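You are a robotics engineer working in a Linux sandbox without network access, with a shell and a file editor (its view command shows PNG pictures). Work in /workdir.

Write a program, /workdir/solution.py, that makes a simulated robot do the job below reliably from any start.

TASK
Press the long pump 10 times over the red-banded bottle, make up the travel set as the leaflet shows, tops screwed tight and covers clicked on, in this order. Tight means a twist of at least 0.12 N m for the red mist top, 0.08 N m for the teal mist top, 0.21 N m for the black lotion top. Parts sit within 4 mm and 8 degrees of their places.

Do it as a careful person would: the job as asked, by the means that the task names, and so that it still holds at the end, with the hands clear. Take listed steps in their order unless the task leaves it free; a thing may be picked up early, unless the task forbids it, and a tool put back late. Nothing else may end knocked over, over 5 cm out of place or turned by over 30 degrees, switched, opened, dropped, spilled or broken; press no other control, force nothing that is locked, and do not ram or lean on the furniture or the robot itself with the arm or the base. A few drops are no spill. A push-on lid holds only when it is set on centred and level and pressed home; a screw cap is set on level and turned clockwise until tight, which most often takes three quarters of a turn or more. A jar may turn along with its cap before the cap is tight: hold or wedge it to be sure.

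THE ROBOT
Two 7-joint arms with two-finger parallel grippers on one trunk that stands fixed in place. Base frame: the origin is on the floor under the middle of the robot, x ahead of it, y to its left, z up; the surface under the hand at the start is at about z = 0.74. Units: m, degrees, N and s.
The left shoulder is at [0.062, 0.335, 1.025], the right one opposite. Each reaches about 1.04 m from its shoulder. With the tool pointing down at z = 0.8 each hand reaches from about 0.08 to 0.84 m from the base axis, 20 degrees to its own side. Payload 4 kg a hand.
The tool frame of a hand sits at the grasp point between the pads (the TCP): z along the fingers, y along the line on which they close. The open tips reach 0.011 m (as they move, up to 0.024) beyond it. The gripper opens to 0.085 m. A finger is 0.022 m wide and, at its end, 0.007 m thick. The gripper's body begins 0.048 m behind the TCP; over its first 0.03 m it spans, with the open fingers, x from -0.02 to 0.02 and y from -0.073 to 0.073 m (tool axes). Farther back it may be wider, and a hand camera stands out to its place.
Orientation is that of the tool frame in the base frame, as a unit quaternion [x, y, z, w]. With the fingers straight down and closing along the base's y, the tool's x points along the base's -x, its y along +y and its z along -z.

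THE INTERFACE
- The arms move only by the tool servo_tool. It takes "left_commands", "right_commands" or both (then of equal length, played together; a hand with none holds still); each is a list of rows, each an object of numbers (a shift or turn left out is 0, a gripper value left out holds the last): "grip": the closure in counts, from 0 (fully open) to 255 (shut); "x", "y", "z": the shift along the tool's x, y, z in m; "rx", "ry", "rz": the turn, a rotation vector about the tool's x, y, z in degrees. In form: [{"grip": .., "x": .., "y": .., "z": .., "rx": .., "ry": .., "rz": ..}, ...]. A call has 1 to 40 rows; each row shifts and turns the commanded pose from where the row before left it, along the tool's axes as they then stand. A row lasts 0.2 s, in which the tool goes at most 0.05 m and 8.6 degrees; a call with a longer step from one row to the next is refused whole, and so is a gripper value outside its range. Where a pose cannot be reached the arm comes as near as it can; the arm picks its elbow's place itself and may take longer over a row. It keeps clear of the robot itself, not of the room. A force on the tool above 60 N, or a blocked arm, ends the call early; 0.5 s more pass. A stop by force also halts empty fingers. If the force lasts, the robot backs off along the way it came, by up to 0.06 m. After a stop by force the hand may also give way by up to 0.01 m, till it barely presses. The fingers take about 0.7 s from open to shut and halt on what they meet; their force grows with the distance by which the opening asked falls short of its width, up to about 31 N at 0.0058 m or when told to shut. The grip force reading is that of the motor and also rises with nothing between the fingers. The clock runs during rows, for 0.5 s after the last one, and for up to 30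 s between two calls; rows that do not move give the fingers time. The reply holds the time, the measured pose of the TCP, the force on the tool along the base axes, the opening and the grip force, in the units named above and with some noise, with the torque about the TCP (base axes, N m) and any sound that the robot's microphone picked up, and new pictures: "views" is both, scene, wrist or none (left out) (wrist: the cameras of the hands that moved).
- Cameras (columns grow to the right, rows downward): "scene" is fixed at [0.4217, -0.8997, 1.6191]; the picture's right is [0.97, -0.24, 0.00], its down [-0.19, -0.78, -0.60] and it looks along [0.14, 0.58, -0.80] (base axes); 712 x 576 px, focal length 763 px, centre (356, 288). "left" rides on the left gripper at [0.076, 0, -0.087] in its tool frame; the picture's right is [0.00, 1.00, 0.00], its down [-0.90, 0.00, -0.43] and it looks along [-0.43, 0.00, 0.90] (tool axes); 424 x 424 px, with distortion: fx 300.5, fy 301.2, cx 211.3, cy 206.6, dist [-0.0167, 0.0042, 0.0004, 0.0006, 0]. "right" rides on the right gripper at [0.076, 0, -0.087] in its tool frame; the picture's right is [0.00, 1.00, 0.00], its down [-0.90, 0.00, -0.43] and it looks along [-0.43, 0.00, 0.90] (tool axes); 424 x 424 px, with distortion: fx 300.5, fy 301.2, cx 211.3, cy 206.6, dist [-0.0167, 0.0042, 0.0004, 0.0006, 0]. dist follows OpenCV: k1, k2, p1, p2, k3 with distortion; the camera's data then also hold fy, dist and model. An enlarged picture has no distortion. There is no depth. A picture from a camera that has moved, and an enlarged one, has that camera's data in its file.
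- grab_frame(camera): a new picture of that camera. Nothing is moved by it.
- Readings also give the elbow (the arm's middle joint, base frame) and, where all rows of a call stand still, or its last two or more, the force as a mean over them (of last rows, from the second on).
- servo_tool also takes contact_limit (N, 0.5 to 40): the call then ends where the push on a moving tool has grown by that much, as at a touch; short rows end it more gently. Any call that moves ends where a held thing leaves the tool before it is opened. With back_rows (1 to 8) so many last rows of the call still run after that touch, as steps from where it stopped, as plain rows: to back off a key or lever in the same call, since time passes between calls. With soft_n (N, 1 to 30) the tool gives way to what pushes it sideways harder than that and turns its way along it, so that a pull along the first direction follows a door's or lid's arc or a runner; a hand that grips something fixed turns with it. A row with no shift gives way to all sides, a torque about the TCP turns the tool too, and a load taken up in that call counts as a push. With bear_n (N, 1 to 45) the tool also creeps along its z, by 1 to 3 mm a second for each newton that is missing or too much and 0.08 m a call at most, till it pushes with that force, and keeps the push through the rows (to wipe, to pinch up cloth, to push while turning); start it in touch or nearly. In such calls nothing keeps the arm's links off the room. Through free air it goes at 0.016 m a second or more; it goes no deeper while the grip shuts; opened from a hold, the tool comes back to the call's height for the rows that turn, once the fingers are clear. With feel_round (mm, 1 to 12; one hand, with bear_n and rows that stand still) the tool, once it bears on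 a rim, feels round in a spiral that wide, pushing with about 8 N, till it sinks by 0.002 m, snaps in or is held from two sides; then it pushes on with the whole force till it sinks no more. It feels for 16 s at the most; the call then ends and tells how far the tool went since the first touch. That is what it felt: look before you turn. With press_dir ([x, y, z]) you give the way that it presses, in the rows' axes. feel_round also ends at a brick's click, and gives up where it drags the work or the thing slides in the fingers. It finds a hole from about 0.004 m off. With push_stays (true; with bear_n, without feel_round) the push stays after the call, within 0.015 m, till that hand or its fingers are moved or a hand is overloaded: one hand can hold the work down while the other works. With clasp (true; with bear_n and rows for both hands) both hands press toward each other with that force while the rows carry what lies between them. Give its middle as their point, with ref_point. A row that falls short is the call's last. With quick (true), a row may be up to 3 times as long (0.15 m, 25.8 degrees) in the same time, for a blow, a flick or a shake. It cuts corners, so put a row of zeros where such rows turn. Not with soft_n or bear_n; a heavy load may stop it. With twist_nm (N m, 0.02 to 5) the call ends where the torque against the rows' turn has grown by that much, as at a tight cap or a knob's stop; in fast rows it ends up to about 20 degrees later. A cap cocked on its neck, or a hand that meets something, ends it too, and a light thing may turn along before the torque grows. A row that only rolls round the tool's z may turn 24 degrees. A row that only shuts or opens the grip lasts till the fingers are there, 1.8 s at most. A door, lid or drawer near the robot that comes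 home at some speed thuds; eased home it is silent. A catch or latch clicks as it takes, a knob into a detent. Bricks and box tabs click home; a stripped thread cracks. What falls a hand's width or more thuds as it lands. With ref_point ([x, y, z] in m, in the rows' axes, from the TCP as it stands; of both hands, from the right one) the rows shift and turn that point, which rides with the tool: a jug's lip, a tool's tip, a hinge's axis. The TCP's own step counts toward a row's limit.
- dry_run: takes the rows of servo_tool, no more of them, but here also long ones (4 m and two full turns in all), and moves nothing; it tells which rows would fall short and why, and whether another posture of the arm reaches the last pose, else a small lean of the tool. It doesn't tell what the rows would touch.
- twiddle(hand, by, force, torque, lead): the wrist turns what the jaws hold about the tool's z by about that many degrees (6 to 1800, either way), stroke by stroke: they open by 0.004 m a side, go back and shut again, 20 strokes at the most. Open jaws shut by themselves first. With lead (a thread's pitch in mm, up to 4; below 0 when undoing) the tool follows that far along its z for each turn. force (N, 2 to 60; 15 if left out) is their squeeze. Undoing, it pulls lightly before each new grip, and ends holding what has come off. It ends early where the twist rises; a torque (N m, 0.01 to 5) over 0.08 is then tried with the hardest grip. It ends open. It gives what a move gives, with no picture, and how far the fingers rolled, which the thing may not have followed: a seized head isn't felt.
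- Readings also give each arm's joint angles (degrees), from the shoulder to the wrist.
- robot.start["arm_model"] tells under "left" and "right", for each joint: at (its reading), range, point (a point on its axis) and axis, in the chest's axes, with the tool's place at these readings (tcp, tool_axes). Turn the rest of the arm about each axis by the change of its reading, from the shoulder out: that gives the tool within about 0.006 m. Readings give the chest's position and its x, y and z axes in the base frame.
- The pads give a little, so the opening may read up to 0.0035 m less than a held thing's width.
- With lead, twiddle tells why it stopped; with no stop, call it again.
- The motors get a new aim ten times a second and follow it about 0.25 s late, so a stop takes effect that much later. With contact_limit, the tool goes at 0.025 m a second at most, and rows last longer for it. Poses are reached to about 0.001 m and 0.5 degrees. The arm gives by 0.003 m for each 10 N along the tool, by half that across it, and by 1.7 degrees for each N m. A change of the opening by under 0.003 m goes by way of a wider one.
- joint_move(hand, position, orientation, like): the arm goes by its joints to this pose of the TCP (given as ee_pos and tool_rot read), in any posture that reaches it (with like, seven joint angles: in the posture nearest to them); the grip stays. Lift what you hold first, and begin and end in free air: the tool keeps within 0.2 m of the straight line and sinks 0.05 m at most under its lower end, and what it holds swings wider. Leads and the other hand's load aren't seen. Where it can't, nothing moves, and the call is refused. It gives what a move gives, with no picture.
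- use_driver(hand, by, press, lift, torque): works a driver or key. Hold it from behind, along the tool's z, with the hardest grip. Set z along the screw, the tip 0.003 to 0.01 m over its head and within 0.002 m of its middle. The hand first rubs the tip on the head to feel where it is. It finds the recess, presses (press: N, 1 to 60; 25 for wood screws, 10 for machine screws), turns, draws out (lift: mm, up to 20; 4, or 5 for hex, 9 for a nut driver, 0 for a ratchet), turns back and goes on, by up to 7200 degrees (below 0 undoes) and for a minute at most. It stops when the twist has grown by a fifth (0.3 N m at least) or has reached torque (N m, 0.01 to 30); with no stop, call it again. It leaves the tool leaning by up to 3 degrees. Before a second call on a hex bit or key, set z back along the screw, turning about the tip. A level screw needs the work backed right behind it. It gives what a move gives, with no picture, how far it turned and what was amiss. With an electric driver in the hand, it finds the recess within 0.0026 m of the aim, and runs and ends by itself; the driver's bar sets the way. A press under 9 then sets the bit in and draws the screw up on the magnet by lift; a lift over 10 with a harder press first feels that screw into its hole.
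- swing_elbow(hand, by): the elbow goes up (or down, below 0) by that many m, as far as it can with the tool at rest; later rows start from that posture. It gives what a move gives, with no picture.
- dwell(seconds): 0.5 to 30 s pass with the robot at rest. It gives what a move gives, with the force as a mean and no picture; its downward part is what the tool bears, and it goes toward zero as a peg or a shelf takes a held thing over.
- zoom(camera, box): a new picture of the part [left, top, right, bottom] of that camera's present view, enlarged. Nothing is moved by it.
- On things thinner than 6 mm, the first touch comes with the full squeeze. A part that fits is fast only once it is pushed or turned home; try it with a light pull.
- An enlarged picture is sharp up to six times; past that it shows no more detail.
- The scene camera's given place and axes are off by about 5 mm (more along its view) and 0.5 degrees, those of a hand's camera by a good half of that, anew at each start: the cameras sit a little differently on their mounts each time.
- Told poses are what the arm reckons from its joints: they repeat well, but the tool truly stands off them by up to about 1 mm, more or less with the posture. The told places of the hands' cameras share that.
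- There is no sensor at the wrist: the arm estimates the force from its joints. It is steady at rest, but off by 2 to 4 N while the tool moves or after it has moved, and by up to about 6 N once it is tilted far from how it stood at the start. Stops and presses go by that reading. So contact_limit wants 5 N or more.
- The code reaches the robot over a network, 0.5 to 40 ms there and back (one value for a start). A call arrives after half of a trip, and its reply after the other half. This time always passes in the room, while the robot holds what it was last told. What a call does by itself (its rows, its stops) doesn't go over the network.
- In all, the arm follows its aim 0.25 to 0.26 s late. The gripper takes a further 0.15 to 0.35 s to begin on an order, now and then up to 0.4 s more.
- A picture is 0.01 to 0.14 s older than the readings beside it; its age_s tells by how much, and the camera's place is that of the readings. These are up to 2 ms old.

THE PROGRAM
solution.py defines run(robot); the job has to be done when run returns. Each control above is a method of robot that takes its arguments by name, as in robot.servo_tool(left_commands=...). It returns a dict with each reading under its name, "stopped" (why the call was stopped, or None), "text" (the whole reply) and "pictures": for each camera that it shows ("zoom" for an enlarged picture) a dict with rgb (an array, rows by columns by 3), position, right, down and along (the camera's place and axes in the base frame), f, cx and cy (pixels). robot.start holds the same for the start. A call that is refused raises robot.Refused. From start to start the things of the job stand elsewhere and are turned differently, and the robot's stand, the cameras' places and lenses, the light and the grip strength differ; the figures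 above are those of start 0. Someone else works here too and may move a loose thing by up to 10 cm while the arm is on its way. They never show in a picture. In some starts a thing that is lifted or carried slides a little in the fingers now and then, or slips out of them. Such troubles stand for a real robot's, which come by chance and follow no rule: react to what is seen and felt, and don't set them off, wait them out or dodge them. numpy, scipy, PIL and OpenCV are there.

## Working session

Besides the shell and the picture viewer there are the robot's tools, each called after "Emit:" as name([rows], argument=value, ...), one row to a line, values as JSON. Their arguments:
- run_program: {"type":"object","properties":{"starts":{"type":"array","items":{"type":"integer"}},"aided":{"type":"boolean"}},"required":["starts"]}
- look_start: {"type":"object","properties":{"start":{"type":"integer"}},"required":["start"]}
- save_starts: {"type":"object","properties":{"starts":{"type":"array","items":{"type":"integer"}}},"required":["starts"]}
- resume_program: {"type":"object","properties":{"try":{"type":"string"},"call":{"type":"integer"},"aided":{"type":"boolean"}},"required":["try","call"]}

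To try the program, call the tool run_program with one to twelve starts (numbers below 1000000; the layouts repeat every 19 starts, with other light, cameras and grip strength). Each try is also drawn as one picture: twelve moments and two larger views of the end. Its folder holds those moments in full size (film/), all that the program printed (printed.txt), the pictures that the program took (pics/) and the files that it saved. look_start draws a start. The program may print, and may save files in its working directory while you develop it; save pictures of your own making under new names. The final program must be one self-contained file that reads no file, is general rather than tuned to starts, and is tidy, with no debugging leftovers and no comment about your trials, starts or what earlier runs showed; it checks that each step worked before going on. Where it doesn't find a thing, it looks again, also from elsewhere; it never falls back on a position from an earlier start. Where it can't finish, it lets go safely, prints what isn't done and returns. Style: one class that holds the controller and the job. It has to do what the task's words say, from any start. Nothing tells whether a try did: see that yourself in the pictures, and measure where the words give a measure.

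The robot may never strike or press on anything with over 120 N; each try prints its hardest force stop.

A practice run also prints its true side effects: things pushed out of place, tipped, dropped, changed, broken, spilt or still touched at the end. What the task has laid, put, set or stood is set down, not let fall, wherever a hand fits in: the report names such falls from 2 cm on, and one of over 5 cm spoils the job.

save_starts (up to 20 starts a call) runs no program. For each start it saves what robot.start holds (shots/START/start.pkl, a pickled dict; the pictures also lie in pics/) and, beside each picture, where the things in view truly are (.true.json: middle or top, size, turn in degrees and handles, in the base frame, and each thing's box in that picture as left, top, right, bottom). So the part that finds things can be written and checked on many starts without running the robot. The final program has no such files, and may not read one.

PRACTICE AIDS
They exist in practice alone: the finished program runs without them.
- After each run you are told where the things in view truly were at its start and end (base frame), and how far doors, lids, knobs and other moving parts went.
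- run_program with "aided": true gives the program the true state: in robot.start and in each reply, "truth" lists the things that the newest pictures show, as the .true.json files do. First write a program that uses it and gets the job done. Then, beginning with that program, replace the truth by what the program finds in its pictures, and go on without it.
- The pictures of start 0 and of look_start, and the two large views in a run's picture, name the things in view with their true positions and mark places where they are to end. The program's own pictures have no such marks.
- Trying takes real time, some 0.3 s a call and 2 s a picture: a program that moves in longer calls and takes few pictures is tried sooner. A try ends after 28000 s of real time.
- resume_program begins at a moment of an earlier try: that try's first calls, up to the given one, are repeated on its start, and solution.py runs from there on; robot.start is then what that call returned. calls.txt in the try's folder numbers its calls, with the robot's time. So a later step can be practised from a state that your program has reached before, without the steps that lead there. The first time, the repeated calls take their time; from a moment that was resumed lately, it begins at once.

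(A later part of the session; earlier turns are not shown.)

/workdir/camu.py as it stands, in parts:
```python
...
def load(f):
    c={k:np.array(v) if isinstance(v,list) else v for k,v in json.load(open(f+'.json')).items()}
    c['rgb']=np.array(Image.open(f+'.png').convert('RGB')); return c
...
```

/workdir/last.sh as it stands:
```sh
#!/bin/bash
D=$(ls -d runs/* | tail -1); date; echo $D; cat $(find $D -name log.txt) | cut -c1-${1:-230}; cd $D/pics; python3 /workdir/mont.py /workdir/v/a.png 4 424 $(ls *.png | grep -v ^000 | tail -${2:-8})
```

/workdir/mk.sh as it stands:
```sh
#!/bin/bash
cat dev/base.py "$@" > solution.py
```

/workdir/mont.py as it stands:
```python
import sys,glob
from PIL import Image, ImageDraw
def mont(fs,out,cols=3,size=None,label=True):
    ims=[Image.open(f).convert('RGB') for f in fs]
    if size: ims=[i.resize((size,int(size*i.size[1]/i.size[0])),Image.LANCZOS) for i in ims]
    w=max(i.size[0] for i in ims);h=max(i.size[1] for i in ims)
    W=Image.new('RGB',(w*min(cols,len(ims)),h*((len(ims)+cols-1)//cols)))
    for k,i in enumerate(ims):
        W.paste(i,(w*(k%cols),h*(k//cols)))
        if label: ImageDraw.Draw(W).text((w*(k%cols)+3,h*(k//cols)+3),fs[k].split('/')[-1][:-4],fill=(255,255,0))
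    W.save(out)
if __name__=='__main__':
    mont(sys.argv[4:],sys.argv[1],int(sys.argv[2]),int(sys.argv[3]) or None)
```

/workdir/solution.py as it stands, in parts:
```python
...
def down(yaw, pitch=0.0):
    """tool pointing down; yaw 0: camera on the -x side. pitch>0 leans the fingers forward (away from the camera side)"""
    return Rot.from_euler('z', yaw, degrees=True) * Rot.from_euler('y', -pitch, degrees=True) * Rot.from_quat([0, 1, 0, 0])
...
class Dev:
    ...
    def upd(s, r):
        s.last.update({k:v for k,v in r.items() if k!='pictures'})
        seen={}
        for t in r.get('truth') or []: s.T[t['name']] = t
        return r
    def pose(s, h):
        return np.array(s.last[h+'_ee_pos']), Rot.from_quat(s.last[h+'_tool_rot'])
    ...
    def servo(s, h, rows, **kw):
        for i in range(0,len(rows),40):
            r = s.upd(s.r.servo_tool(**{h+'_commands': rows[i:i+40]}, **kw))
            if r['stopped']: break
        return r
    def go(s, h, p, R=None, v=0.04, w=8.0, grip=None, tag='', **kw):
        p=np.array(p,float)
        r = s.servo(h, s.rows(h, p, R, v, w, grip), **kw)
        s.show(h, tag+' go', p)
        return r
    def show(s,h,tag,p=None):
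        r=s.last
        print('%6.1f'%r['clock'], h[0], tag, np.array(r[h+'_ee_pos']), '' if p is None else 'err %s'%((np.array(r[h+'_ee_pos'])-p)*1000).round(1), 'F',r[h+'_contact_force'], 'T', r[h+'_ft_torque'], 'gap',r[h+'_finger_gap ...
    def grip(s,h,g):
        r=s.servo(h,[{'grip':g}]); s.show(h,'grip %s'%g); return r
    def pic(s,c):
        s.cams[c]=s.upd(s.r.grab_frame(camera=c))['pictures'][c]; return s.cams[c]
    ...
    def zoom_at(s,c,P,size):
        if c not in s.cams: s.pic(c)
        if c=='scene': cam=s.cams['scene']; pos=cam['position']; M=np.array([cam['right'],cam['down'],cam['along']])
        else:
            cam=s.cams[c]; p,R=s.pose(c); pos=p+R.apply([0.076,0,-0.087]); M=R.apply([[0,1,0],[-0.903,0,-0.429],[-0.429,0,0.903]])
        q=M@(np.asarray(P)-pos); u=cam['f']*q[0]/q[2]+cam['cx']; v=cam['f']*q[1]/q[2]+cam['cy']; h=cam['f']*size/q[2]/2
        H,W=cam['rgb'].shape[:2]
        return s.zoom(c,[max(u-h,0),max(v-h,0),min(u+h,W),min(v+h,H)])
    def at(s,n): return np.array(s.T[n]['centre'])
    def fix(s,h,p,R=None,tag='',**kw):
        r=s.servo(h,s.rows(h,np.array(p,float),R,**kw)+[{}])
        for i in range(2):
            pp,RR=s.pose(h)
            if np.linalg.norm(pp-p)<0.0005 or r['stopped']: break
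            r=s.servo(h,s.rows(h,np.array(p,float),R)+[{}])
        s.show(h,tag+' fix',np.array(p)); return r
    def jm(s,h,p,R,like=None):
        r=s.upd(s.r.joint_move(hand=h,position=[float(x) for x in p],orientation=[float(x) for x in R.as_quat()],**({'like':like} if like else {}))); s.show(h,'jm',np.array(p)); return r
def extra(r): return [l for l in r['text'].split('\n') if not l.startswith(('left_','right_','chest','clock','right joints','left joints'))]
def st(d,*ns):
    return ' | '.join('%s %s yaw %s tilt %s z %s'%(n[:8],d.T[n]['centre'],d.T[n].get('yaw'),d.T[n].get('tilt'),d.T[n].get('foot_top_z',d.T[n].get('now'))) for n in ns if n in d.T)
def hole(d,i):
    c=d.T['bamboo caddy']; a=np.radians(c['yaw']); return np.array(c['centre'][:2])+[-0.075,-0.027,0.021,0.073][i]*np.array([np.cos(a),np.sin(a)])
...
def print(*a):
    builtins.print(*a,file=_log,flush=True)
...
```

Emit:
resume_program(try="008_start3", call=54, aided=true)

```text
start 3: the program crashed; ended at 79 s after 17 calls; force stops 0; side effects: none; picture: runs/009_start3/film.png
truly, at the start (base frame, m): long pump middle [0.791, -0.545, 0.94], slid to -0.0 (shut 0.0, open 0.02); red-banded bottle middle [0.478, -0.535, 0.785], turned -136.0 degrees; bamboo caddy middle [0.612, -0.342, 0.755], turned -97.0 degrees; teal-banded bottle middle [0.464, -0.384, 0.785], turned 33.0 degrees; black-banded bottle middle [0.66, -0.548, 0.785], turned 119.0 degrees; balm jar middle [0.574, -0.562, 0.762], turned -30.0 degrees; red mist top middle [0.724, -0.175, 0.794], turned 179.0 degrees; red cover middle [0.604, -0.172, 0.754], turned -1.0 degrees; teal mist top middle [0.723, -0.223, 0.794], turned 179.0 degrees; teal cover middle [0.626, -0.108, 0.754], turned -1.0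 degrees; black lotion top middle [0.725, -0.127, 0.793], turned 179.0 degrees; black lotion pump middle [0.72, -0.127, 0.851], slid to -0.0 (shut 0.0, open 0.006); blue arcade button middle [0.57, -0.025, 0.754], turned 0.0 degrees; red arcade button middle [0.57, 0.035, 0.754], turned 0.0 degrees; red mist button middle [0.724, -0.175, 0.851], slid to -0.0 (shut 0.0, open 0.005); yellow arcade button middle [0.63, -0.025, 0.754], turned 0.0 degrees
truly, at the end (base frame, m): long pump middle [0.791, -0.545, 0.94], slid to -0.0 (shut 0.0, open 0.02); red-banded bottle middle [0.75, -0.522, 0.785], turned -145.0 degrees; bamboo caddy middle [0.422, -0.219, 0.755], turned -151.0 degrees; teal-banded bottle middle [0.464, -0.384, 0.785], turned 33.0 degrees; black-banded bottle middle [0.66, -0.548, 0.785], turned 119.0 degrees; balm jar middle [0.574, -0.562, 0.762], turned -30.0 degrees; red mist top middle [0.724, -0.175, 0.794], turned 179.0 degrees; red cover middle [0.604, -0.169, 0.754], turned -5.0 degrees; teal mist top middle [0.723, -0.223, 0.794], turned 179.0 degrees; teal cover middle [0.626, -0.108, 0.754], turned -1.0 degrees; black lotion top middle [0.725, -0.127, 0.793], turned 179.0 degrees; blue arcade button middle [0.57, -0.025, 0.754], turned 0.0 degrees; teal mist button middle [0.723, -0.223, 0.851], slid to -0.0 (shut 0.0, open 0.005); red mist button middle [0.724, -0.175, 0.851], slid to -0.0 (shut 0.0, open 0.005); black lotion pump middle [0.72, -0.127, 0.851], slid to -0.0 (shut 0.0, open 0.006); yellow arcade button middle [0.63, -0.025, 0.754], turned 0.0 degrees
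truly, parts that move: long pump slides from 0 (shut) to 20 (open) mm: -0 at the start, -0 to 20 on the way, -0 at the end; black lotion pump slides from 0 (shut) to 6 (open) mm: -0 at the start, -0 to -0 on the way, -0 at the end; red mist button slides from 0 (shut) to 5 (open) mm: -0 at the start, -0 to -0 on the way, -0 at the end; teal mist button slides from 0 (shut) to 5 (open) mm: -0 at the start, -0 to -0 on the way, -0 at the end
Traceback (most recent call last):
  File "solution.py", line 91, in run
    B=d.at('red-banded bottle'); R=down(-30,40); ax=R.apply([0,0,1]); G=np.array([B[0],B[1],0.803])
  File "solution.py", line 63, in at
    def at(s,n): return np.array(s.T[n]['centre'])
                                 ~~~^^^
KeyError: 'red-banded bottle'
```

```bash
cd /workdir; ./last.sh
```

```text
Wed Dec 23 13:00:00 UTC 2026
runs/009_start3
  61.2 r  go [ 0.6122 -0.3417  0.8999] err [ 0.2  0.3 -0.1] F [-0.8, -1.2, -1.2] T [0.09, -0.07, -0.09] gap 0.0848 0.0 j [17, 43, 35, 77, -25, 68, -77] 
  65.1 r  fix [ 0.6124 -0.3426  0.7682] err [ 0.4 -0.6  0.2] F [0.9, 0.0, -1.4] T [-0.09, 0.3, -0.14] gap 0.0848 0.0 j [15, 53, 30, 84, -30, 52, -73] 
  66.7 r grip 255 [ 0.6123 -0.3427  0.7685]  F [-0.1, -0.2, 1.8] T [-0.16, 0.21, -0.34] gap 0.068 38.5 j [15, 53, 30, 84, -30, 52, -73] 
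  67.5 r  go [ 0.611  -0.342   0.7839] err [-1.   0.  -1.1] F [-0.1, 0.0, -2.7] T [-0.07, 0.1, -0.1] gap 0.068 38.6 j [16, 51, 31, 84, -30, 52, -74] 
bamboo c [0.612, -0.342, 0.77] yaw -98.0 tilt 0 z [0.755, 0.786]
  69.0 r  go [ 0.5405 -0.2703  0.786 ] err [ 0.5 -0.3  1. ] F [-1.1, -1.1, -1.1] T [0.23, -0.1, -0.13] gap 0.068 38.7 j [31, 47, 40, 99, -39, 49, -104] 
  72.4 r  fix [ 0.4201 -0.2205  0.7775] err [ 0.1 -0.5 -0.5] F [-0.1, 0.4, -2.3] T [-0.1, 0.06, 0.01] gap 0.068 38.2 j [47, 41, 43, 120, -47, 38, -121] 
bamboo c [0.422, -0.221, 0.764] yaw -151.0 tilt 0 z [0.748, 0.779]
  74.4 r  go [ 0.4197 -0.2194  0.7689] err [-0.3  0.6  8.9] F [-0.3, -0.6, -1.0] T [0.06, 0.08, -0.15] gap 0.068 38.4 j [46, 42, 42, 121, -49, 36, -120] stopped in row 7 (right hand): the force on the tool changed by as muc
  75.5 r grip 0 [ 0.4197 -0.2193  0.769 ]  F [-0.9, -0.4, 0.9] T [0.08, -0.08, -0.12] gap 0.0852 0.1 j [46, 42, 42, 121, -49, 36, -120] 
  79.0 r  fix [ 0.4196 -0.2198  0.9502] err [-0.4  0.2  0.2] F [0.3, 0.4, -1.9] T [-0.08, 0.09, -0.16] gap 0.0852 0.1 j [63, 23, 62, 109, -23, 61, -141] 
bamboo c [0.422, -0.219, 0.755] yaw -151.0 tilt 0 z [0.74, 0.77]
```

View /workdir/v/a.png

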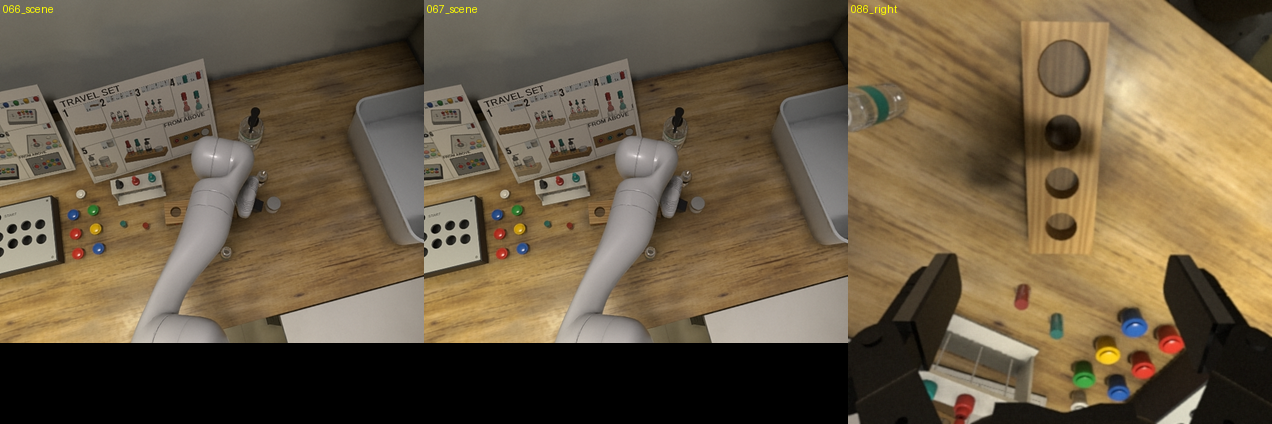

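```bash
cd /workdir; cat > dev/e7.py <<'E'
def tq(d,tag):
    r=d.upd(d.r.dwell(seconds=0.6))
    b=d.T['red-banded bottle'];t=d.T['red mist top']
    print('%6.1f'%r['clock'],tag,'z %.4f'%r['right_ee_pos'][2],'Fr',r['right_contact_force'],'Tr',r['right_ft_torque'][2],'Tl',r['left_ft_torque'][2],'j7',r['right_joint angles'][6],'bottle',b['yaw'],b['tilt'],'top',t['yaw'],'rel',(t['yaw']-b['yaw'])%360,t['foot_top_z'][1],extra(r))
def run(robot):
    d=Dev(robot); h='right'; N=['red-banded bottle','red mist top']
    B=d.at('red-banded bottle'); P=d.at('red mist top'); CV=d.at('red cover'); yaw=45; H=hole(d,0)
    RL=down(-45+180,-75); aL=RL.apply([0,0,1]); GL=np.array([H[0],H[1],0.797])-0.008*aL
    d.jm('left',GL-0.12*aL+[0,0,0.08],RL,[71,67,4,111,-24,-72,-3])
    d.go(h,[B[0],B[1],0.9],down(yaw),grip=90)
    d.fix(h,[B[0],B[1],0.812],down(yaw),v=0.03)
    d.grip(h,255)
    d.go(h,[B[0],B[1],0.85],down(yaw))
    d.fix(h,[H[0],H[1],0.85],down(yaw))
    r=d.go(h,[H[0],H[1],0.81],down(yaw),v=0.005,contact_limit=6)
    if d.pose(h)[0][2]>0.83: r=d.servo(h,[{}]*5,bear_n=10,feel_round=3); d.show(h,'feel')
    d.grip(h,120); d.go(h,[H[0],H[1],0.92],down(yaw)); d.pic(h)
    B=d.at('red-banded bottle'); GL=np.array([B[0],B[1],0.797])-0.008*aL
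    d.go('left',GL-0.05*aL,RL,grip=130); d.pic('left'); d.fix('left',GL,RL,v=0.02); print(st(d,*N)); d.grip('left',255); print(st(d,*N)); d.pic('left')
    d.go(h,[P[0],P[1],0.92],down(60),grip=140)
    d.fix(h,[P[0],P[1],0.843],down(60),v=0.02)
    d.grip(h,255)
    d.go(h,[P[0],P[1],0.93],down(60),v=0.02)
    B=d.at('red-banded bottle')
    d.go(h,[B[0],B[1],0.95],down(135)); d.pic('left')
    d.fix(h,[B[0],B[1],0.94],down(135));
    d.go(h,[B[0],B[1],0.868],down(135),v=0.005,contact_limit=6); d.pic('left'); d.zoom_at('left',[B[0],B[1],0.84],0.05); d.pic(h); d.zoom_at(h,[B[0],B[1],0.84],0.05); print(st(d,*N))
    d.go(h,[B[0],B[1],0.85],down(135),v=0.003,contact_limit=6); print(st(d,*N))
    if d.pose(h)[0][2]>0.858: r=d.servo(h,[{}]*5,bear_n=8,feel_round=3); d.show(h,'feel'); print(extra(r),st(d,*N))
    d.zoom_at('left',[B[0],B[1],0.84],0.05)
    for a in (-120,180,0,0):
        print('dry',a,d.r.dry_run(right_commands=[{'rz':a}])['text'])
    r=d.upd(d.r.twiddle(hand=h,by=720,force=20,torque=0.1,lead=3)); d.show(h,'twiddle'); print(extra(r),st(d,*N)); d.pic('scene')
    d.grip(h,255); tq(d,'grip')
    for i in range(14):
        r=d.servo(h,[{'rz':3}]); print(extra(r)) if extra(r) else 0; tq(d,'t%d'%i)
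    d.grip(h,150); tq(d,'open')
    p,R=d.pose(h); d.go(h,p+[0,0,0.08],R)
    R=down(135); d.go(h,[CV[0],CV[1],0.93],down(90)); R=down(20); d.go(h,[CV[0],CV[1],0.9],R); d.fix(h,[CV[0],CV[1],0.774],R,v=0.02); d.grip(h,255); d.go(h,[CV[0],CV[1],0.93],R); d.pic(h)
    T=d.at('red mist top'); d.fix(h,[T[0],T[1],0.91],down(45)); d.pic(h); d.pic('left'); print(st(d,'red cover','red mist top'))
    d.go(h,[T[0],T[1],0.86],down(45),v=0.003,contact_limit=6); print(extra(d.last),st(d,'red cover','red mist top'))
    for i in range(8):
        r=d.servo(h,[{'z':0.003}]); d.show(h,'push'); print(extra(r),st(d,'red cover','red mist button'))
    d.zoom_at('left',[B[0],B[1],0.85],0.06)
E
./mk.sh dev/e7.py; python3 -m py_compile solution.py
```

```text
(no output)
```

Emit:
run_program(starts=[16], aided=true)

```text
start 16: the program ran to its end; ended at 150 s after 96 calls; force stops 1, the hardest at 62 N; side effects: set red button was changed; set red is still touched; set red button is still touched; picture: runs/010_start16/film.png
truly, at the start (base frame, m): long pump middle [0.668, -0.506, 0.94], slid to -0.0 (shut 0.0, open 0.02); red-banded bottle middle [0.529, -0.569, 0.785], turned -90.0 degrees; bamboo caddy middle [0.48, -0.321, 0.755], turned -135.0 degrees; teal-banded bottle middle [0.643, -0.303, 0.785], turned -16.0 degrees; black-banded bottle middle [0.719, -0.399, 0.785], turned -169.0 degrees; balm jar middle [0.705, -0.309, 0.762], turned 162.0 degrees; red mist top middle [0.67, -0.165, 0.794], turned 180.0 degrees; red cover middle [0.55, -0.165, 0.754], turned 0.0 degrees; teal mist top middle [0.67, -0.213, 0.794], turned 180.0 degrees; teal cover middle [0.57, -0.1, 0.754], turned 0.0 degrees; black lotion top middle [0.67, -0.117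, 0.793], turned 180.0 degrees
truly, at the end (base frame, m): long pump middle [0.668, -0.506, 0.94], slid to -0.0 (shut 0.0, open 0.02); red-banded bottle middle [0.538, -0.269, 0.792], turned -91.0 degrees; bamboo caddy middle [0.482, -0.321, 0.755], turned -136.0 degrees; teal-banded bottle middle [0.643, -0.303, 0.785], turned -16.0 degrees; black-banded bottle middle [0.719, -0.399, 0.785], turned -169.0 degrees; balm jar middle [0.705, -0.309, 0.762], turned 162.0 degrees; red mist top middle [0.538, -0.269, 0.799], turned 74.0 degrees; red cover middle [0.55, -0.165, 0.754], turned 0.0 degrees; teal mist top middle [0.67, -0.213, 0.794], turned 180.0 degrees; teal cover middle [0.57, -0.1, 0.754], turned 0.0 degrees; black lotion top middle [0.67, -0.117, 0.793], turned 180.0 degrees; red mist button middle [0.541, -0.269, 0.852], slid to 0.005 (shut 0.0, open 0.005); teal mist button middle [0.67, -0.213, 0.851], slid to -0.0 (shut 0.0, open 0.005); drying stand middle [0.67, -0.165, 0.78], turned -90.0 degrees; black lotion pump middle [0.665, -0.117, 0.851], slid to -0.0 (shut 0.0, open 0.006); blue arcade button middle [0.52, -0.025, 0.754], turned 0.0 degrees
truly, parts that move: long pump slides from 0 (shut) to 20 (open) mm: -0 at the start, -0 to -0 on the way, -0 at the end; red mist button slides from 0 (shut) to 5 (open) mm: -0 at the start, -0 to 5 on the way, 5 at the end; teal mist button slides from 0 (shut) to 5 (open) mm: -0 at the start, -0 to -0 on the way, -0 at the end; black lotion pump slides from 0 (shut) to 6 (open) mm: -0 at the start, -0 to -0 on the way, -0 at the end
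```

```bash
cd /workdir; ./last.sh 260 16
```

```text
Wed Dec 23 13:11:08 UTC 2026
runs/010_start16
  10.0 l jm [ 0.4454 -0.1809  0.9097] err [-0.2 -0.4 -0.4] F [-0.7, 2.6, -0.3] T [0.12, -0.27, -0.31] gap 0.0852 0.0 j [54, 49, -7, 126, -16, -71, 7] 
  12.5 r  go [ 0.5296 -0.5693  0.8998] err [ 0.6 -0.3 -0.2] F [0.1, -0.5, -0.5] T [0.05, -0.12, -0.03] gap 0.0552 0.1 j [-26, 37, 2, 82, -1, 62, -107] 
  15.6 r  fix [ 0.5296 -0.5694  0.8117] err [ 0.6 -0.4 -0.3] F [0.0, 1.3, 0.5] T [-0.1, 0.07, 0.15] gap 0.0552 0.1 j [-26, 44, 2, 87, -2, 49, -106] 
  16.9 r grip 255 [ 0.5296 -0.5694  0.8116]  F [-0.1, 1.4, 0.1] T [-0.12, 0.07, 0.15] gap 0.03 39.5 j [-26, 44, 2, 87, -2, 49, -106] 
  17.7 r  go [ 0.5293 -0.5695  0.8505] err [ 0.3 -0.5  0.5] F [1.0, 0.7, -0.6] T [0.0, -0.02, 0.31] gap 0.03 39.8 j [-26, 40, 1, 86, -1, 54, -107] 
  21.8 r  fix [ 0.5335 -0.2678  0.8502] err [0.5 0.2 0.2] F [-0.5, 1.2, -0.3] T [-0.2, -0.02, 0.07] gap 0.03 39.8 j [9, 35, 2, 96, -1, 49, -142] 
  24.2 r  go [ 0.5334 -0.2678  0.8179] err [0.4 0.2 7.9] F [0.0, 0.3, -0.4] T [0.01, 0.02, 0.24] gap 0.03 40.1 j [9, 38, 2, 98, -2, 44, -140] stopped in row 9 (right hand): the force on the tool changed by as muc
  25.3 r grip 120 [ 0.5334 -0.2678  0.8178]  F [0.4, 0.2, -1.0] T [0.13, 0.07, 0.22] gap 0.0451 0.1 j [9, 38, 2, 98, -2, 44, -140] 
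  26.4 r  go [ 0.5328 -0.268   0.9204] err [-0.2 -0.   0.4] F [0.6, 0.4, -0.2] T [0.1, -0.01, 0.07] gap 0.0451 0.1 j [10, 29, 4, 92, -2, 59, -140] 
  28.0 l  go [ 0.4946 -0.2279  0.8117] err [ 0.2  0.5 -0.3] F [-1.2, 3.2, 1.8] T [0.12, 0.17, -0.23] gap 0.042 0.0 j [53, 65, -5, 109, -12, -70, 6] 
  31.1 l  fix [ 0.5285 -0.2627  0.8001] err [-0.  -0.2  1. ] F [0.1, 3.8, 1.3] T [0.13, 0.11, -0.4] gap 0.042 0.0 j [53, 68, -4, 99, -11, -63, 7] 
red-band [0.534, -0.268, 0.791] yaw -90.0 tilt 0 z [0.746, 0.837] | red mist [0.67, -0.165, 0.794] yaw 180.0 tilt 0 z [0.747, 0.84]
  32.4 l grip 255 [ 0.5285 -0.2628  0.8002]  F [0.2, 3.9, 1.2] T [0.13, 0.08, -0.46] gap 0.0295 39.7 j [53, 68, -4, 99, -11, -63, 7] 
red-band [0.534, -0.268, 0.792] yaw -90.0 tilt 0 z [0.746, 0.837] | red mist [0.67, -0.165, 0.794] yaw 180.0 tilt 0 z [0.747, 0.84]
  34.0 r  go [ 0.6699 -0.1654  0.9189] err [-0.1 -0.4 -1.1] F [-0.1, 1.3, 1.0] T [-0.37, -0.09, -0.1] gap 0.0379 0.0 j [15, 51, 0, 51, 0, 79, -135] 
  36.4 r  fix [ 0.6698 -0.1651  0.8434] err [-0.2 -0.1  0.4] F [-0.1, 0.2, -0.9] T [0.04, -0.13, 0.14] gap 0.0379 0.1 j [15, 54, 1, 58, -1, 67, -135] 
  37.7 r grip 255 [ 0.6698 -0.165   0.844 ]  F [0.2, 0.5, 0.5] T [0.17, -0.1, 0.18] gap 0.0228 39.5 j [15, 54, 1, 58, -1, 67, -135] 
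  39.2 r  go [ 0.6695 -0.1652  0.9294] err [-0.5 -0.2 -0.6] F [0.5, -0.4, -1.1] T [-0.06, 0.07, 0.12] gap 0.0228 39.6 j [15, 50, 0, 51, 0, 79, -135] 
  41.7 r  go [ 0.5338 -0.2675  0.9502] err [-0.2  0.5  0.2] F [1.3, 1.1, 0.1] T [0.0, 0.19, 0.19] gap 0.0228 39.9 j [-5, 30, -20, 88, 10, 65, -61] 
  44.4 r  fix [ 0.5334 -0.2681  0.9394] err [-0.6 -0.1 -0.6] F [0.7, 0.0, -0.2] T [0.05, -0.11, 0.12] gap 0.0228 40.3 j [-6, 30, -19, 89, 10, 63, -61] 
  47.9 r  go [ 0.5334 -0.2677  0.867 ] err [-0.6  0.3 -1. ] F [-0.1, -0.5, 0.9] T [0.14, -0.09, 0.25] gap 0.0228 39.8 j [-4, 35, -17, 95, 12, 52, -63] 
red-band [0.534, -0.268, 0.792] yaw -90.0 tilt 0 z [0.746, 0.837] | red mist [0.533, -0.268, 0.817] yaw -105.0 tilt 0 z [0.77, 0.863]
  49.9 r  go [ 0.5341 -0.2678  0.8546] err [0.1 0.2 4.6] F [0.4, -0.1, 1.2] T [0.12, -0.01, 0.16] gap 0.0228 39.6 j [-3, 36, -17, 96, 13, 50, -63] stopped in row 6 (right hand): the force on the tool changed by as muc
red-band [0.534, -0.268, 0.792] yaw -90.0 tilt 0 z [0.746, 0.837] | red mist [0.534, -0.268, 0.804] yaw -105.0 tilt 0 z [0.757, 0.851]
dry -120 every row is in reach
dry 180 right hand would fall short: row 1 (row 1: the arm would meet the other arm; short by 0.0 m and 11.0 degrees; another posture of the arm reaches the last pose)
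dry 0 every row is in reach
dry 0 every row is in reach
 101.5 r twiddle [ 0.5339 -0.2675  0.8505]  F [0.7, 0.9, 0.4] T [0.06, 0.02, -0.02] gap 0.0348 0.0 j [5, 36, -4, 95, 3, 50, -41] the twist at the wrist rose to the torque asked for
['fingers rolled: 513.0', 'strokes: 6', 'stopped: the twist at the wrist rose to the torque asked for'] red-band [0.534, -0.268, 0.792] yaw -90.0 tilt 0 z [0.746, 0.837] | red mist [0.534, -0.268, 0.799] yaw 87.0 tilt 0 z [0.753, 0.846]
 102.6 r grip 255 [ 0.5339 -0.2675  0.8506]  F [0.9, 0.7, 0.5] T [0.09, 0.02, -0.07] gap 0.0228 40.0 j [5, 36, -4, 95, 3, 50, -41] 
 103.7 grip z 0.8506 Fr [0.9, 0.4, 0.4] Tr -0.07 Tl -0.58 j7 -41.0 bottle -90.0 0 top 87.0 rel 177.0 0.846 []
 105.5 t0 z 0.8505 Fr [1.3, 1.1, 0.1] Tr 0.17 Tl -0.69 j7 -42.9 bottle -90.0 0 top 85.0 rel 175.0 0.846 []
 107.3 t1 z 0.8505 Fr [0.6, 1.3, 0.4] Tr 0.24 Tl -0.73 j7 -45.3 bottle -90.0 0 top 82.0 rel 172.0 0.846 []
 109.1 t2 z 0.8505 Fr [0.5, 0.6, -0.9] Tr 0.31 Tl -0.79 j7 -47.7 bottle -90.0 0 top 79.0 rel 169.0 0.846 []
 110.9 t3 z 0.8505 Fr [0.1, 0.1, -0.8] Tr 0.38 Tl -0.62 j7 -50.2 bottle -90.0 0 top 76.0 rel 166.0 0.846 []
 112.7 t4 z 0.8504 Fr [-0.4, 0.0, -0.7] Tr 0.78 Tl -1.02 j7 -52.1 bottle -91.0 0 top 74.0 rel 165.0 0.846 []
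 114.5 t5 z 0.8504 Fr [0.7, -0.4, -0.5] Tr 0.73 Tl -0.84 j7 -54.7 bottle -91.0 0 top 74.0 rel 165.0 0.846 []
 116.3 t6 z 0.8504 Fr [1.3, -0.3, -0.4] Tr 0.62 Tl -0.67 j7 -57.0 bottle -91.0 0 top 74.0 rel 165.0 0.846 []
 118.1 t7 z 0.8504 Fr [1.4, 0.3, -0.3] Tr 0.46 Tl -0.68 j7 -59.9 bottle -91.0 0 top 74.0 rel 165.0 0.846 []
 119.9 t8 z 0.8504 Fr [0.8, -0.3, -0.1] Tr 0.46 Tl -0.62 j7 -62.1 bottle -91.0 0 top 74.0 rel 165.0 0.846 []
 121.7 t9 z 0.8504 Fr [1.0, -0.3, 0.2] Tr 0.58 Tl -0.78 j7 -64.3 bottle -91.0 0 top 74.0 rel 165.0 0.846 []
 123.5 t10 z 0.8504 Fr [0.6, -0.3, -0.1] Tr 0.6 Tl -0.81 j7 -66.8 bottle -91.0 0 top 73.0 rel 164.0 0.846 []
 125.3 t11 z 0.8504 Fr [0.9, -0.2, 0.2] Tr 0.79 Tl -0.98 j7 -69.0 bottle -91.0 0 top 73.0 rel 164.0 0.846 []
 127.1 t12 z 0.8504 Fr [0.1, 0.6, 0.4] Tr 0.58 Tl -0.76 j7 -71.7 bottle -91.0 0 top 73.0 rel 164.0 0.846 []
 128.9 t13 z 0.8503 Fr [0.5, 1.2, 0.5] Tr 0.72 Tl -0.73 j7 -73.9 bottle -91.0 0 top 73.0 rel 164.0 0.846 []
 130.0 r grip 150 [ 0.534  -0.2675  0.8504]  F [1.4, 1.1, 0.4] T [-0.04, 0.29, 0.22] gap 0.0355 0.0 j [13, 36, 8, 96, -6, 50, -75] 
 131.1 open z 0.8503 Fr [1.5, 1.1, 0.6] Tr 0.19 Tl -0.25 j7 -74.9 bottle -90.0 0 top 75.0 rel 165.0 0.846 []
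 132.1 r  go [ 0.5335 -0.2674  0.9305] err [-0.4  0.1  0.2] F [0.2, 1.1, -0.4] T [-0.01, 0.12, 0.09] gap 0.0355 0.0 j [14, 29, 9, 90, -5, 62, -76] 
 133.2 r  go [ 0.55   -0.1649  0.9294] err [ 0.   0.1 -0.6] F [0.2, -0.1, -0.8] T [0.06, -0.04, 0.25] gap 0.0355 0.1 j [26, 34, 13, 82, -8, 65, -103] 
 135.4 r  go [ 0.5502 -0.1655  0.8997] err [ 0.2 -0.5 -0.3] F [-0.1, 0.5, 0.6] T [0.19, -0.21, 0.09] gap 0.0355 0.0 j [36, 37, 29, 85, -20, 62, -162] 
 137.6 r  fix [ 0.5455 -0.1529  0.8036] err [-4.5 12.1 29.6] F [-0.3, 0.4, -1.1] T [0.2, -0.23, 0.18] gap 0.0355 0.0 j [38, 48, 29, 86, -22, 56, -165] stopped in row 8 (right hand): the force on the tool passed its limit 
 138.9 r grip 255 [ 0.5458 -0.1532  0.8048]  F [0.6, 1.5, -0.4] T [0.12, -0.04, 0.09] gap 0.0 32.4 j [38, 48, 29, 87, -22, 55, -165] 
 140.3 r  go [ 0.5502 -0.1659  0.9302] err [ 0.2 -0.9  0.2] F [-0.5, 0.2, 0.3] T [-0.1, -0.03, -0.03] gap 0.0 31.8 j [37, 36, 32, 83, -20, 67, -162] 
 141.9 r  fix [ 0.5371 -0.2687  0.91  ] err [0.1 0.3 0. ] F [0.6, -0.4, 1.1] T [0.21, 0.0, 0.16] gap 0.0 32.3 j [24, 32, 26, 92, -16, 59, -128] 
red cove [0.55, -0.165, 0.754] yaw 0.0 tilt 0 z [0.74, 0.768] | red mist [0.537, -0.269, 0.8] yaw 74.0 tilt 2 z [0.752, 0.847]
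 144.5 r  go [ 0.5377 -0.2684  0.8886] err [ 0.7  0.6 28.6] F [-0.3, 1.1, 2.3] T [0.03, -0.02, 0.1] gap 0.0 30.0 j [24, 34, 25, 94, -17, 56, -128] stopped in row 11 (right hand): the force on the tool changed by as mu
['heard: click', 'stops so far: 1, the hardest at 62 N', "stopped in row 11 (right hand): the force on the tool changed by as much as was asked; the commanded pose now lies on the row's line, as far along as the tool got"] red cove [0.55, -0.165, 0.754] yaw 0.
 145.2 r push [ 0.5381 -0.2683  0.8871]  F [-0.9, 0.8, 6.2] T [0.05, 0.08, 0.16] gap 0.0 29.9 j [24, 34, 25, 94, -17, 56, -128] 
['stops so far: 1, the hardest at 62 N'] red cove [0.55, -0.165, 0.754] yaw 0.0 tilt 0 z [0.74, 0.768] | red mist [0.54, -0.269, 0.856] yaw None tilt None z 0.0013
 145.9 r push [ 0.5379 -0.2687  0.8855]  F [-0.4, 1.5, 8.5] T [0.11, 0.08, 0.17] gap 0.0 29.8 j [23, 34, 25, 94, -17, 56, -127] 
['heard: click', 'stops so far: 1, the hardest at 62 N'] red cove [0.55, -0.165, 0.754] yaw 0.0 tilt 0 z [0.74, 0.768] | red mist [0.54, -0.269, 0.855] yaw None tilt None z 0.003
 146.6 r push [ 0.5378 -0.2687  0.884 ]  F [-1.6, 0.8, 11.5] T [0.09, 0.14, 0.24] gap 0.0 30.1 j [23, 34, 25, 94, -17, 56, -127] 
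['stops so far: 1, the hardest at 62 N'] red cove [0.55, -0.165, 0.754] yaw 0.0 tilt 0 z [0.74, 0.768] | red mist [0.54, -0.269, 0.853] yaw None tilt None z 0.0043
 147.3 r push [ 0.5381 -0.2685  0.8831]  F [-3.3, 0.8, 16.3] T [0.0, 0.1, 0.31] gap 0.0 29.9 j [23, 34, 25, 94, -17, 55, -127] 
['stops so far: 1, the hardest at 62 N'] red cove [0.55, -0.165, 0.754] yaw 0.0 tilt 0 z [0.74, 0.768] | red mist [0.541, -0.269, 0.852] yaw None tilt None z 0.005
 148.0 r push [ 0.538  -0.2687  0.8829]  F [-3.4, 0.6, 20.6] T [0.17, 0.14, 0.33] gap 0.0 29.9 j [23, 34, 25, 94, -17, 55, -127] 
['stops so far: 1, the hardest at 62 N'] red cove [0.55, -0.165, 0.754] yaw 0.0 tilt 0 z [0.74, 0.768] | red mist [0.541, -0.269, 0.852] yaw None tilt None z 0.005
 148.7 r push [ 0.538  -0.2685  0.8828]  F [-3.5, -0.2, 25.5] T [0.16, 0.21, 0.31] gap 0.0 30.4 j [23, 34, 25, 95, -17, 55, -127] 
['stops so far: 1, the hardest at 62 N'] red cove [0.55, -0.165, 0.754] yaw 0.0 tilt 0 z [0.74, 0.768] | red mist [0.541, -0.269, 0.852] yaw None tilt None z 0.005
 149.4 r push [ 0.5384 -0.2686  0.8826]  F [-5.3, 0.4, 31.7] T [0.11, 0.3, 0.32] gap 0.0 29.9 j [23, 34, 25, 94, -17, 55, -127] 
['stops so far: 1, the hardest at 62 N'] red cove [0.55, -0.165, 0.754] yaw 0.0 tilt 0 z [0.74, 0.768] | red mist [0.541, -0.269, 0.852] yaw None tilt None z 0.005
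 150.1 r push [ 0.5386 -0.2686  0.8825]  F [-6.5, -0.7, 36.6] T [0.14, 0.25, 0.32] gap 0.0 29.8 j [23, 34, 25, 94, -17, 55, -127] 
['stops so far: 1, the hardest at 62 N'] red cove [0.55, -0.165, 0.754] yaw 0.0 tilt 0 z [0.74, 0.768] | red mist [0.541, -0.269, 0.852] yaw None tilt None z 0.005
```

View /workdir/v/a.png

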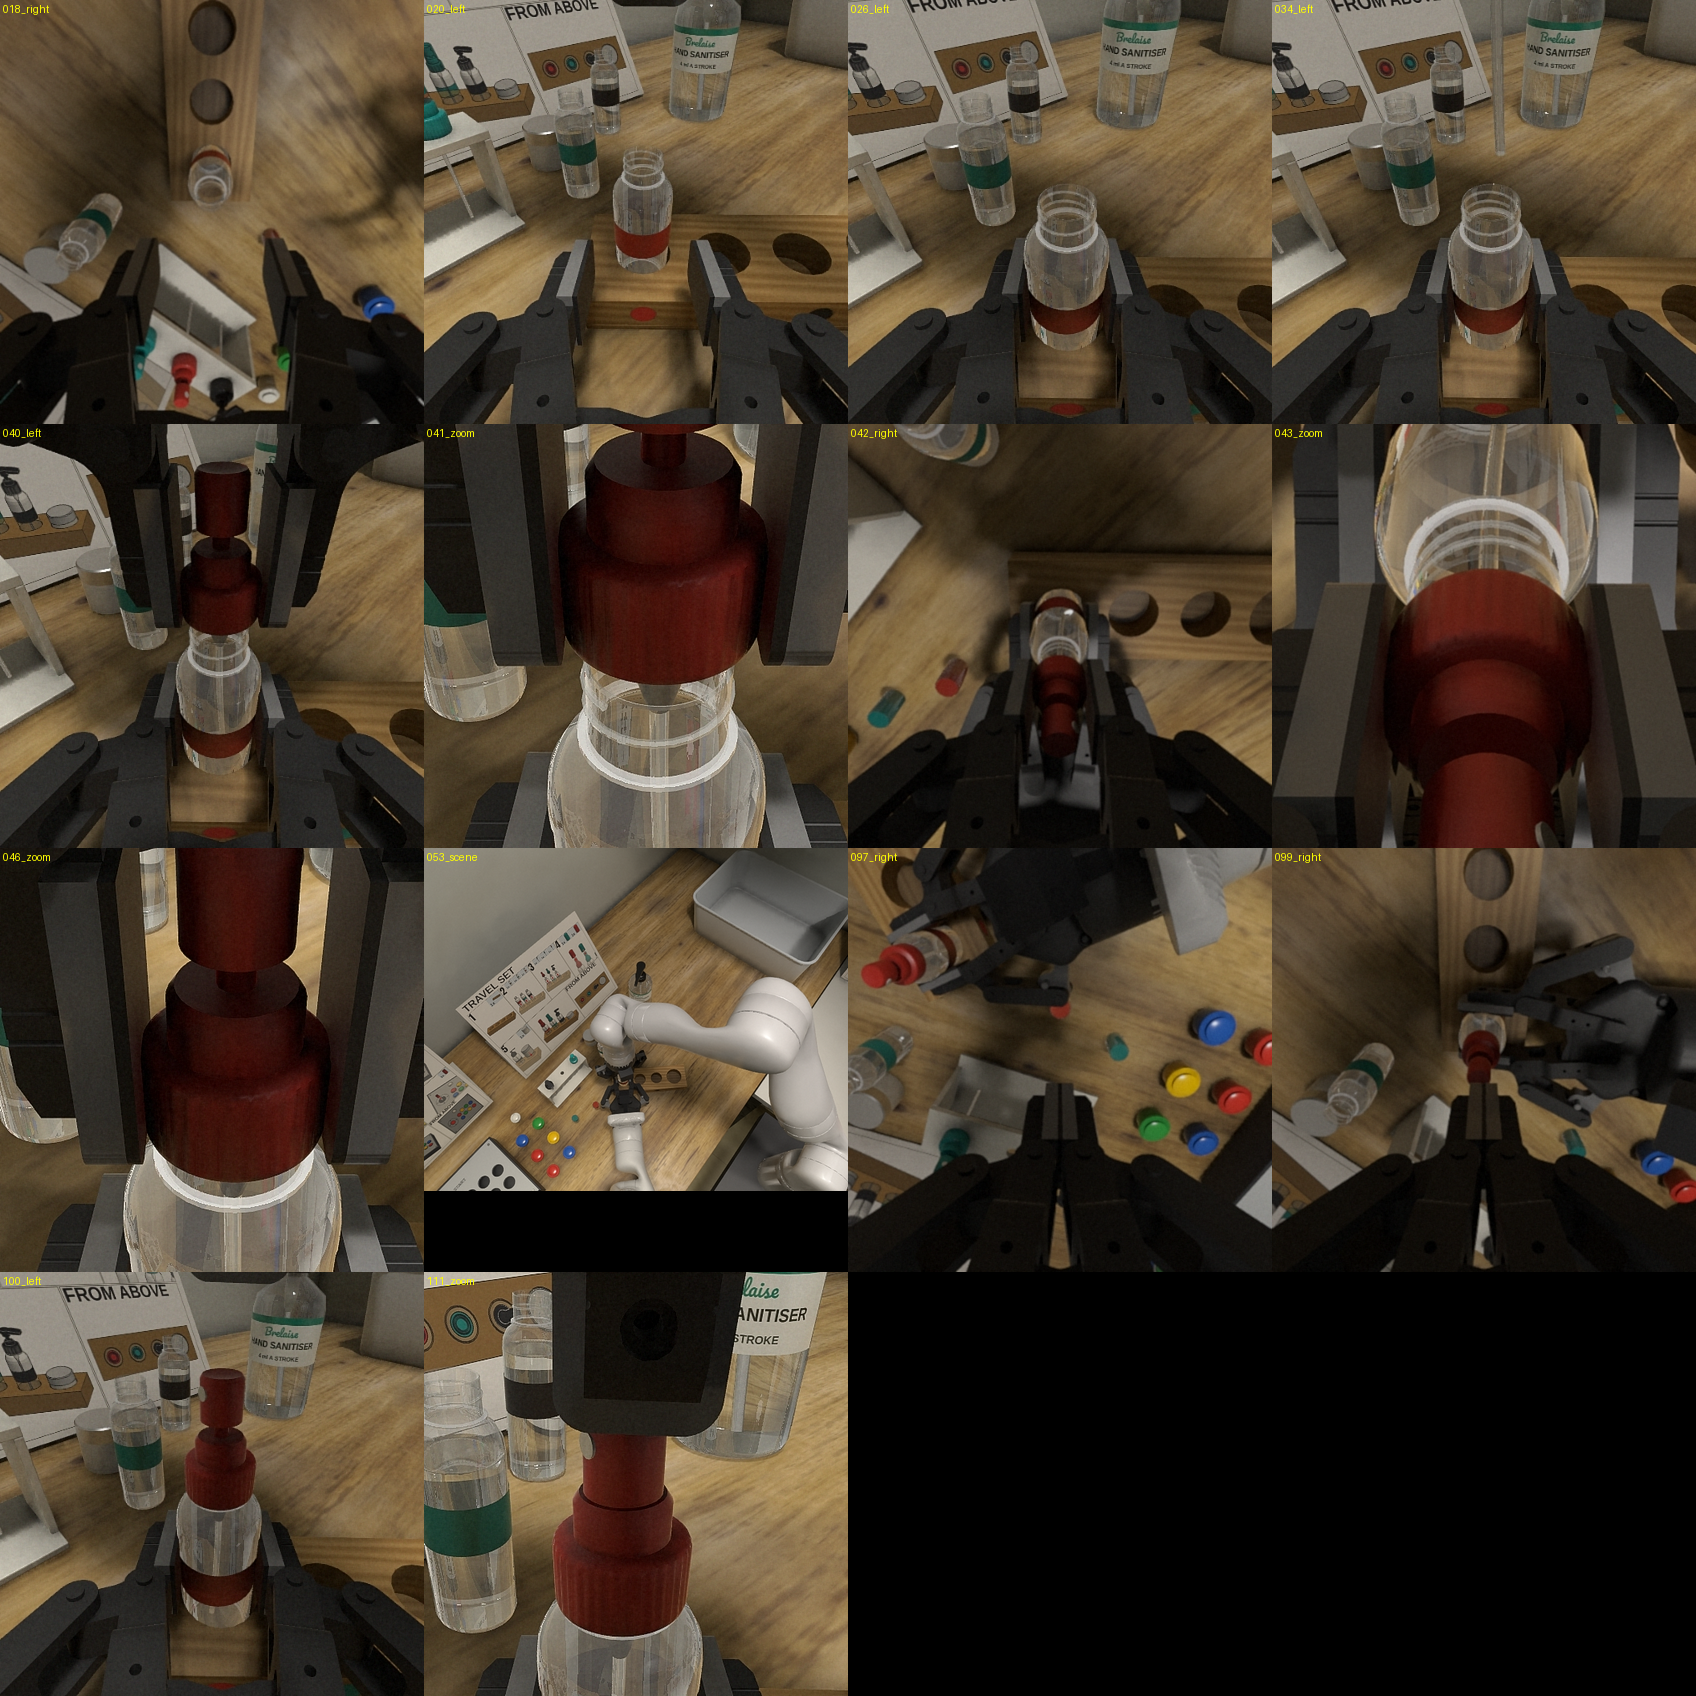

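```bash
cd /workdir; python3 - <<'E'
import pickle,numpy as np
from scipy.spatial.transform import Rotation as Rot
np.set_printoptions(precision=4,suppress=True,linewidth=200)
for s in range(0,19,2):
    S=pickle.load(open(f'shots/{s}/start.pkl','rb'))
    o=[]
    for h in ('left','right'):
        c=S['pictures'][h]; R=Rot.from_quat(S[h+'_tool_rot'])
        o+=[R.inv().apply(c['position']-S[h+'_ee_pos']),R.inv().apply(c['along']).round(3),c['f'],c['cx'],c['cy'],c['dist'][:2]]
    print(s,*o[:2],*o[6:],c['rgb'].shape, c['rgb'].mean((0,1)).round())
E
cat > dev/e8.py <<'E'
VIEWS=[([0.36,-0.62,1.04],-15,15),([0.36,-0.36,1.04],10,15),([0.34,-0.12,1.04],40,15),([0.50,-0.42,1.06],90,0),([0.58,-0.70,1.06],100,10),([0.60,-0.50,1.08],180,-10),([0.58,-0.25,1.08],200,-10),([0.45,-0.12,1.06],270,5)]
def run(robot):
    d=Dev(robot); h='right'; out=[]
    def snap(c):
        p=d.pic(c); out.append(dict(cam=c,pic=p,pose=d.pose(c) if c!='scene' else None,truth=dict(d.T)))
    RL=down(-60+180,-65)
    d.jm('left',[0.30,0.22,1.02],RL,[30,20,0,120,0,-40,0])
    for i,(p,yaw,pitch) in enumerate(VIEWS):
        d.go(h,p,down(yaw,pitch),v=0.048,w=8.5); snap(h)
        if i in (0,7): snap('scene')
    snap('left')
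    pickle.dump(out,open('survey.pkl','wb'))
E
./mk.sh dev/e8.py; python3 -m py_compile solution.py
```

```text
0 [ 0.0764 -0.0004 -0.0867] [-0.429 -0.001  0.903] [ 0.0771 -0.0006 -0.087 ] [-0.43  -0.002  0.903] 300.5 211.3 206.6 [-0.0167  0.0042] (424, 424, 3) [140. 116.  81.]
2 [ 0.0761 -0.0001 -0.0866] [-0.43  -0.     0.903] [ 0.076  -0.0013 -0.0872] [-0.43  -0.     0.903] 300.5 211.3 206.6 [-0.0167  0.0042] (424, 424, 3) [170. 145. 102.]
4 [ 0.0765 -0.0002 -0.0866] [-0.431  0.     0.902] [ 0.0773  0.0002 -0.0875] [-0.431  0.     0.902] 300.5 211.3 206.6 [-0.0167  0.0042] (424, 424, 3) [121. 105.  75.]
6 [ 0.0766 -0.0001 -0.0867] [-0.43  -0.     0.903] [ 0.0771 -0.0003 -0.0873] [-0.43   0.     0.903] 300.5 211.3 206.6 [-0.0167  0.0042] (424, 424, 3) [131. 105.  75.]
8 [ 0.0766  0.0003 -0.087 ] [-0.431 -0.     0.902] [ 0.077   0.0004 -0.0871] [-0.431 -0.001  0.902] 300.5 211.3 206.6 [-0.0167  0.0042] (424, 424, 3) [108.  92.  67.]
10 [ 0.0765 -0.0003 -0.0865] [-0.429  0.001  0.903] [ 0.0772 -0.0001 -0.0873] [-0.43   0.001  0.903] 300.5 211.3 206.6 [-0.0167  0.0042] (424, 424, 3) [108.  88.  64.]
12 [ 0.0763  0.0001 -0.0866] [-0.431  0.     0.902] [ 0.0758 -0.0009 -0.087 ] [-0.431 -0.     0.902] 300.5 211.3 206.6 [-0.0167  0.0042] (424, 424, 3) [132. 112.  82.]
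14 [ 0.0764  0.     -0.0867] [-0.43   0.001  0.903] [ 0.077   0.001  -0.0875] [-0.43   0.001  0.903] 300.5 211.3 206.6 [-0.0167  0.0042] (424, 424, 3) [103.  89.  63.]
16 [ 0.0763  0.0002 -0.0867] [-0.43  -0.     0.903] [ 0.0761  0.0006 -0.0871] [-0.43   0.     0.903] 300.5 211.3 206.6 [-0.0167  0.0042] (424, 424, 3) [108.  92.  68.]
18 [ 0.0764 -0.0001 -0.0865] [-0.431  0.001  0.902] [ 0.0775 -0.0003 -0.0873] [-0.43  -0.     0.903] 300.5 211.3 206.6 [-0.0167  0.0042] (424, 424, 3) [109.  93.  65.]
```

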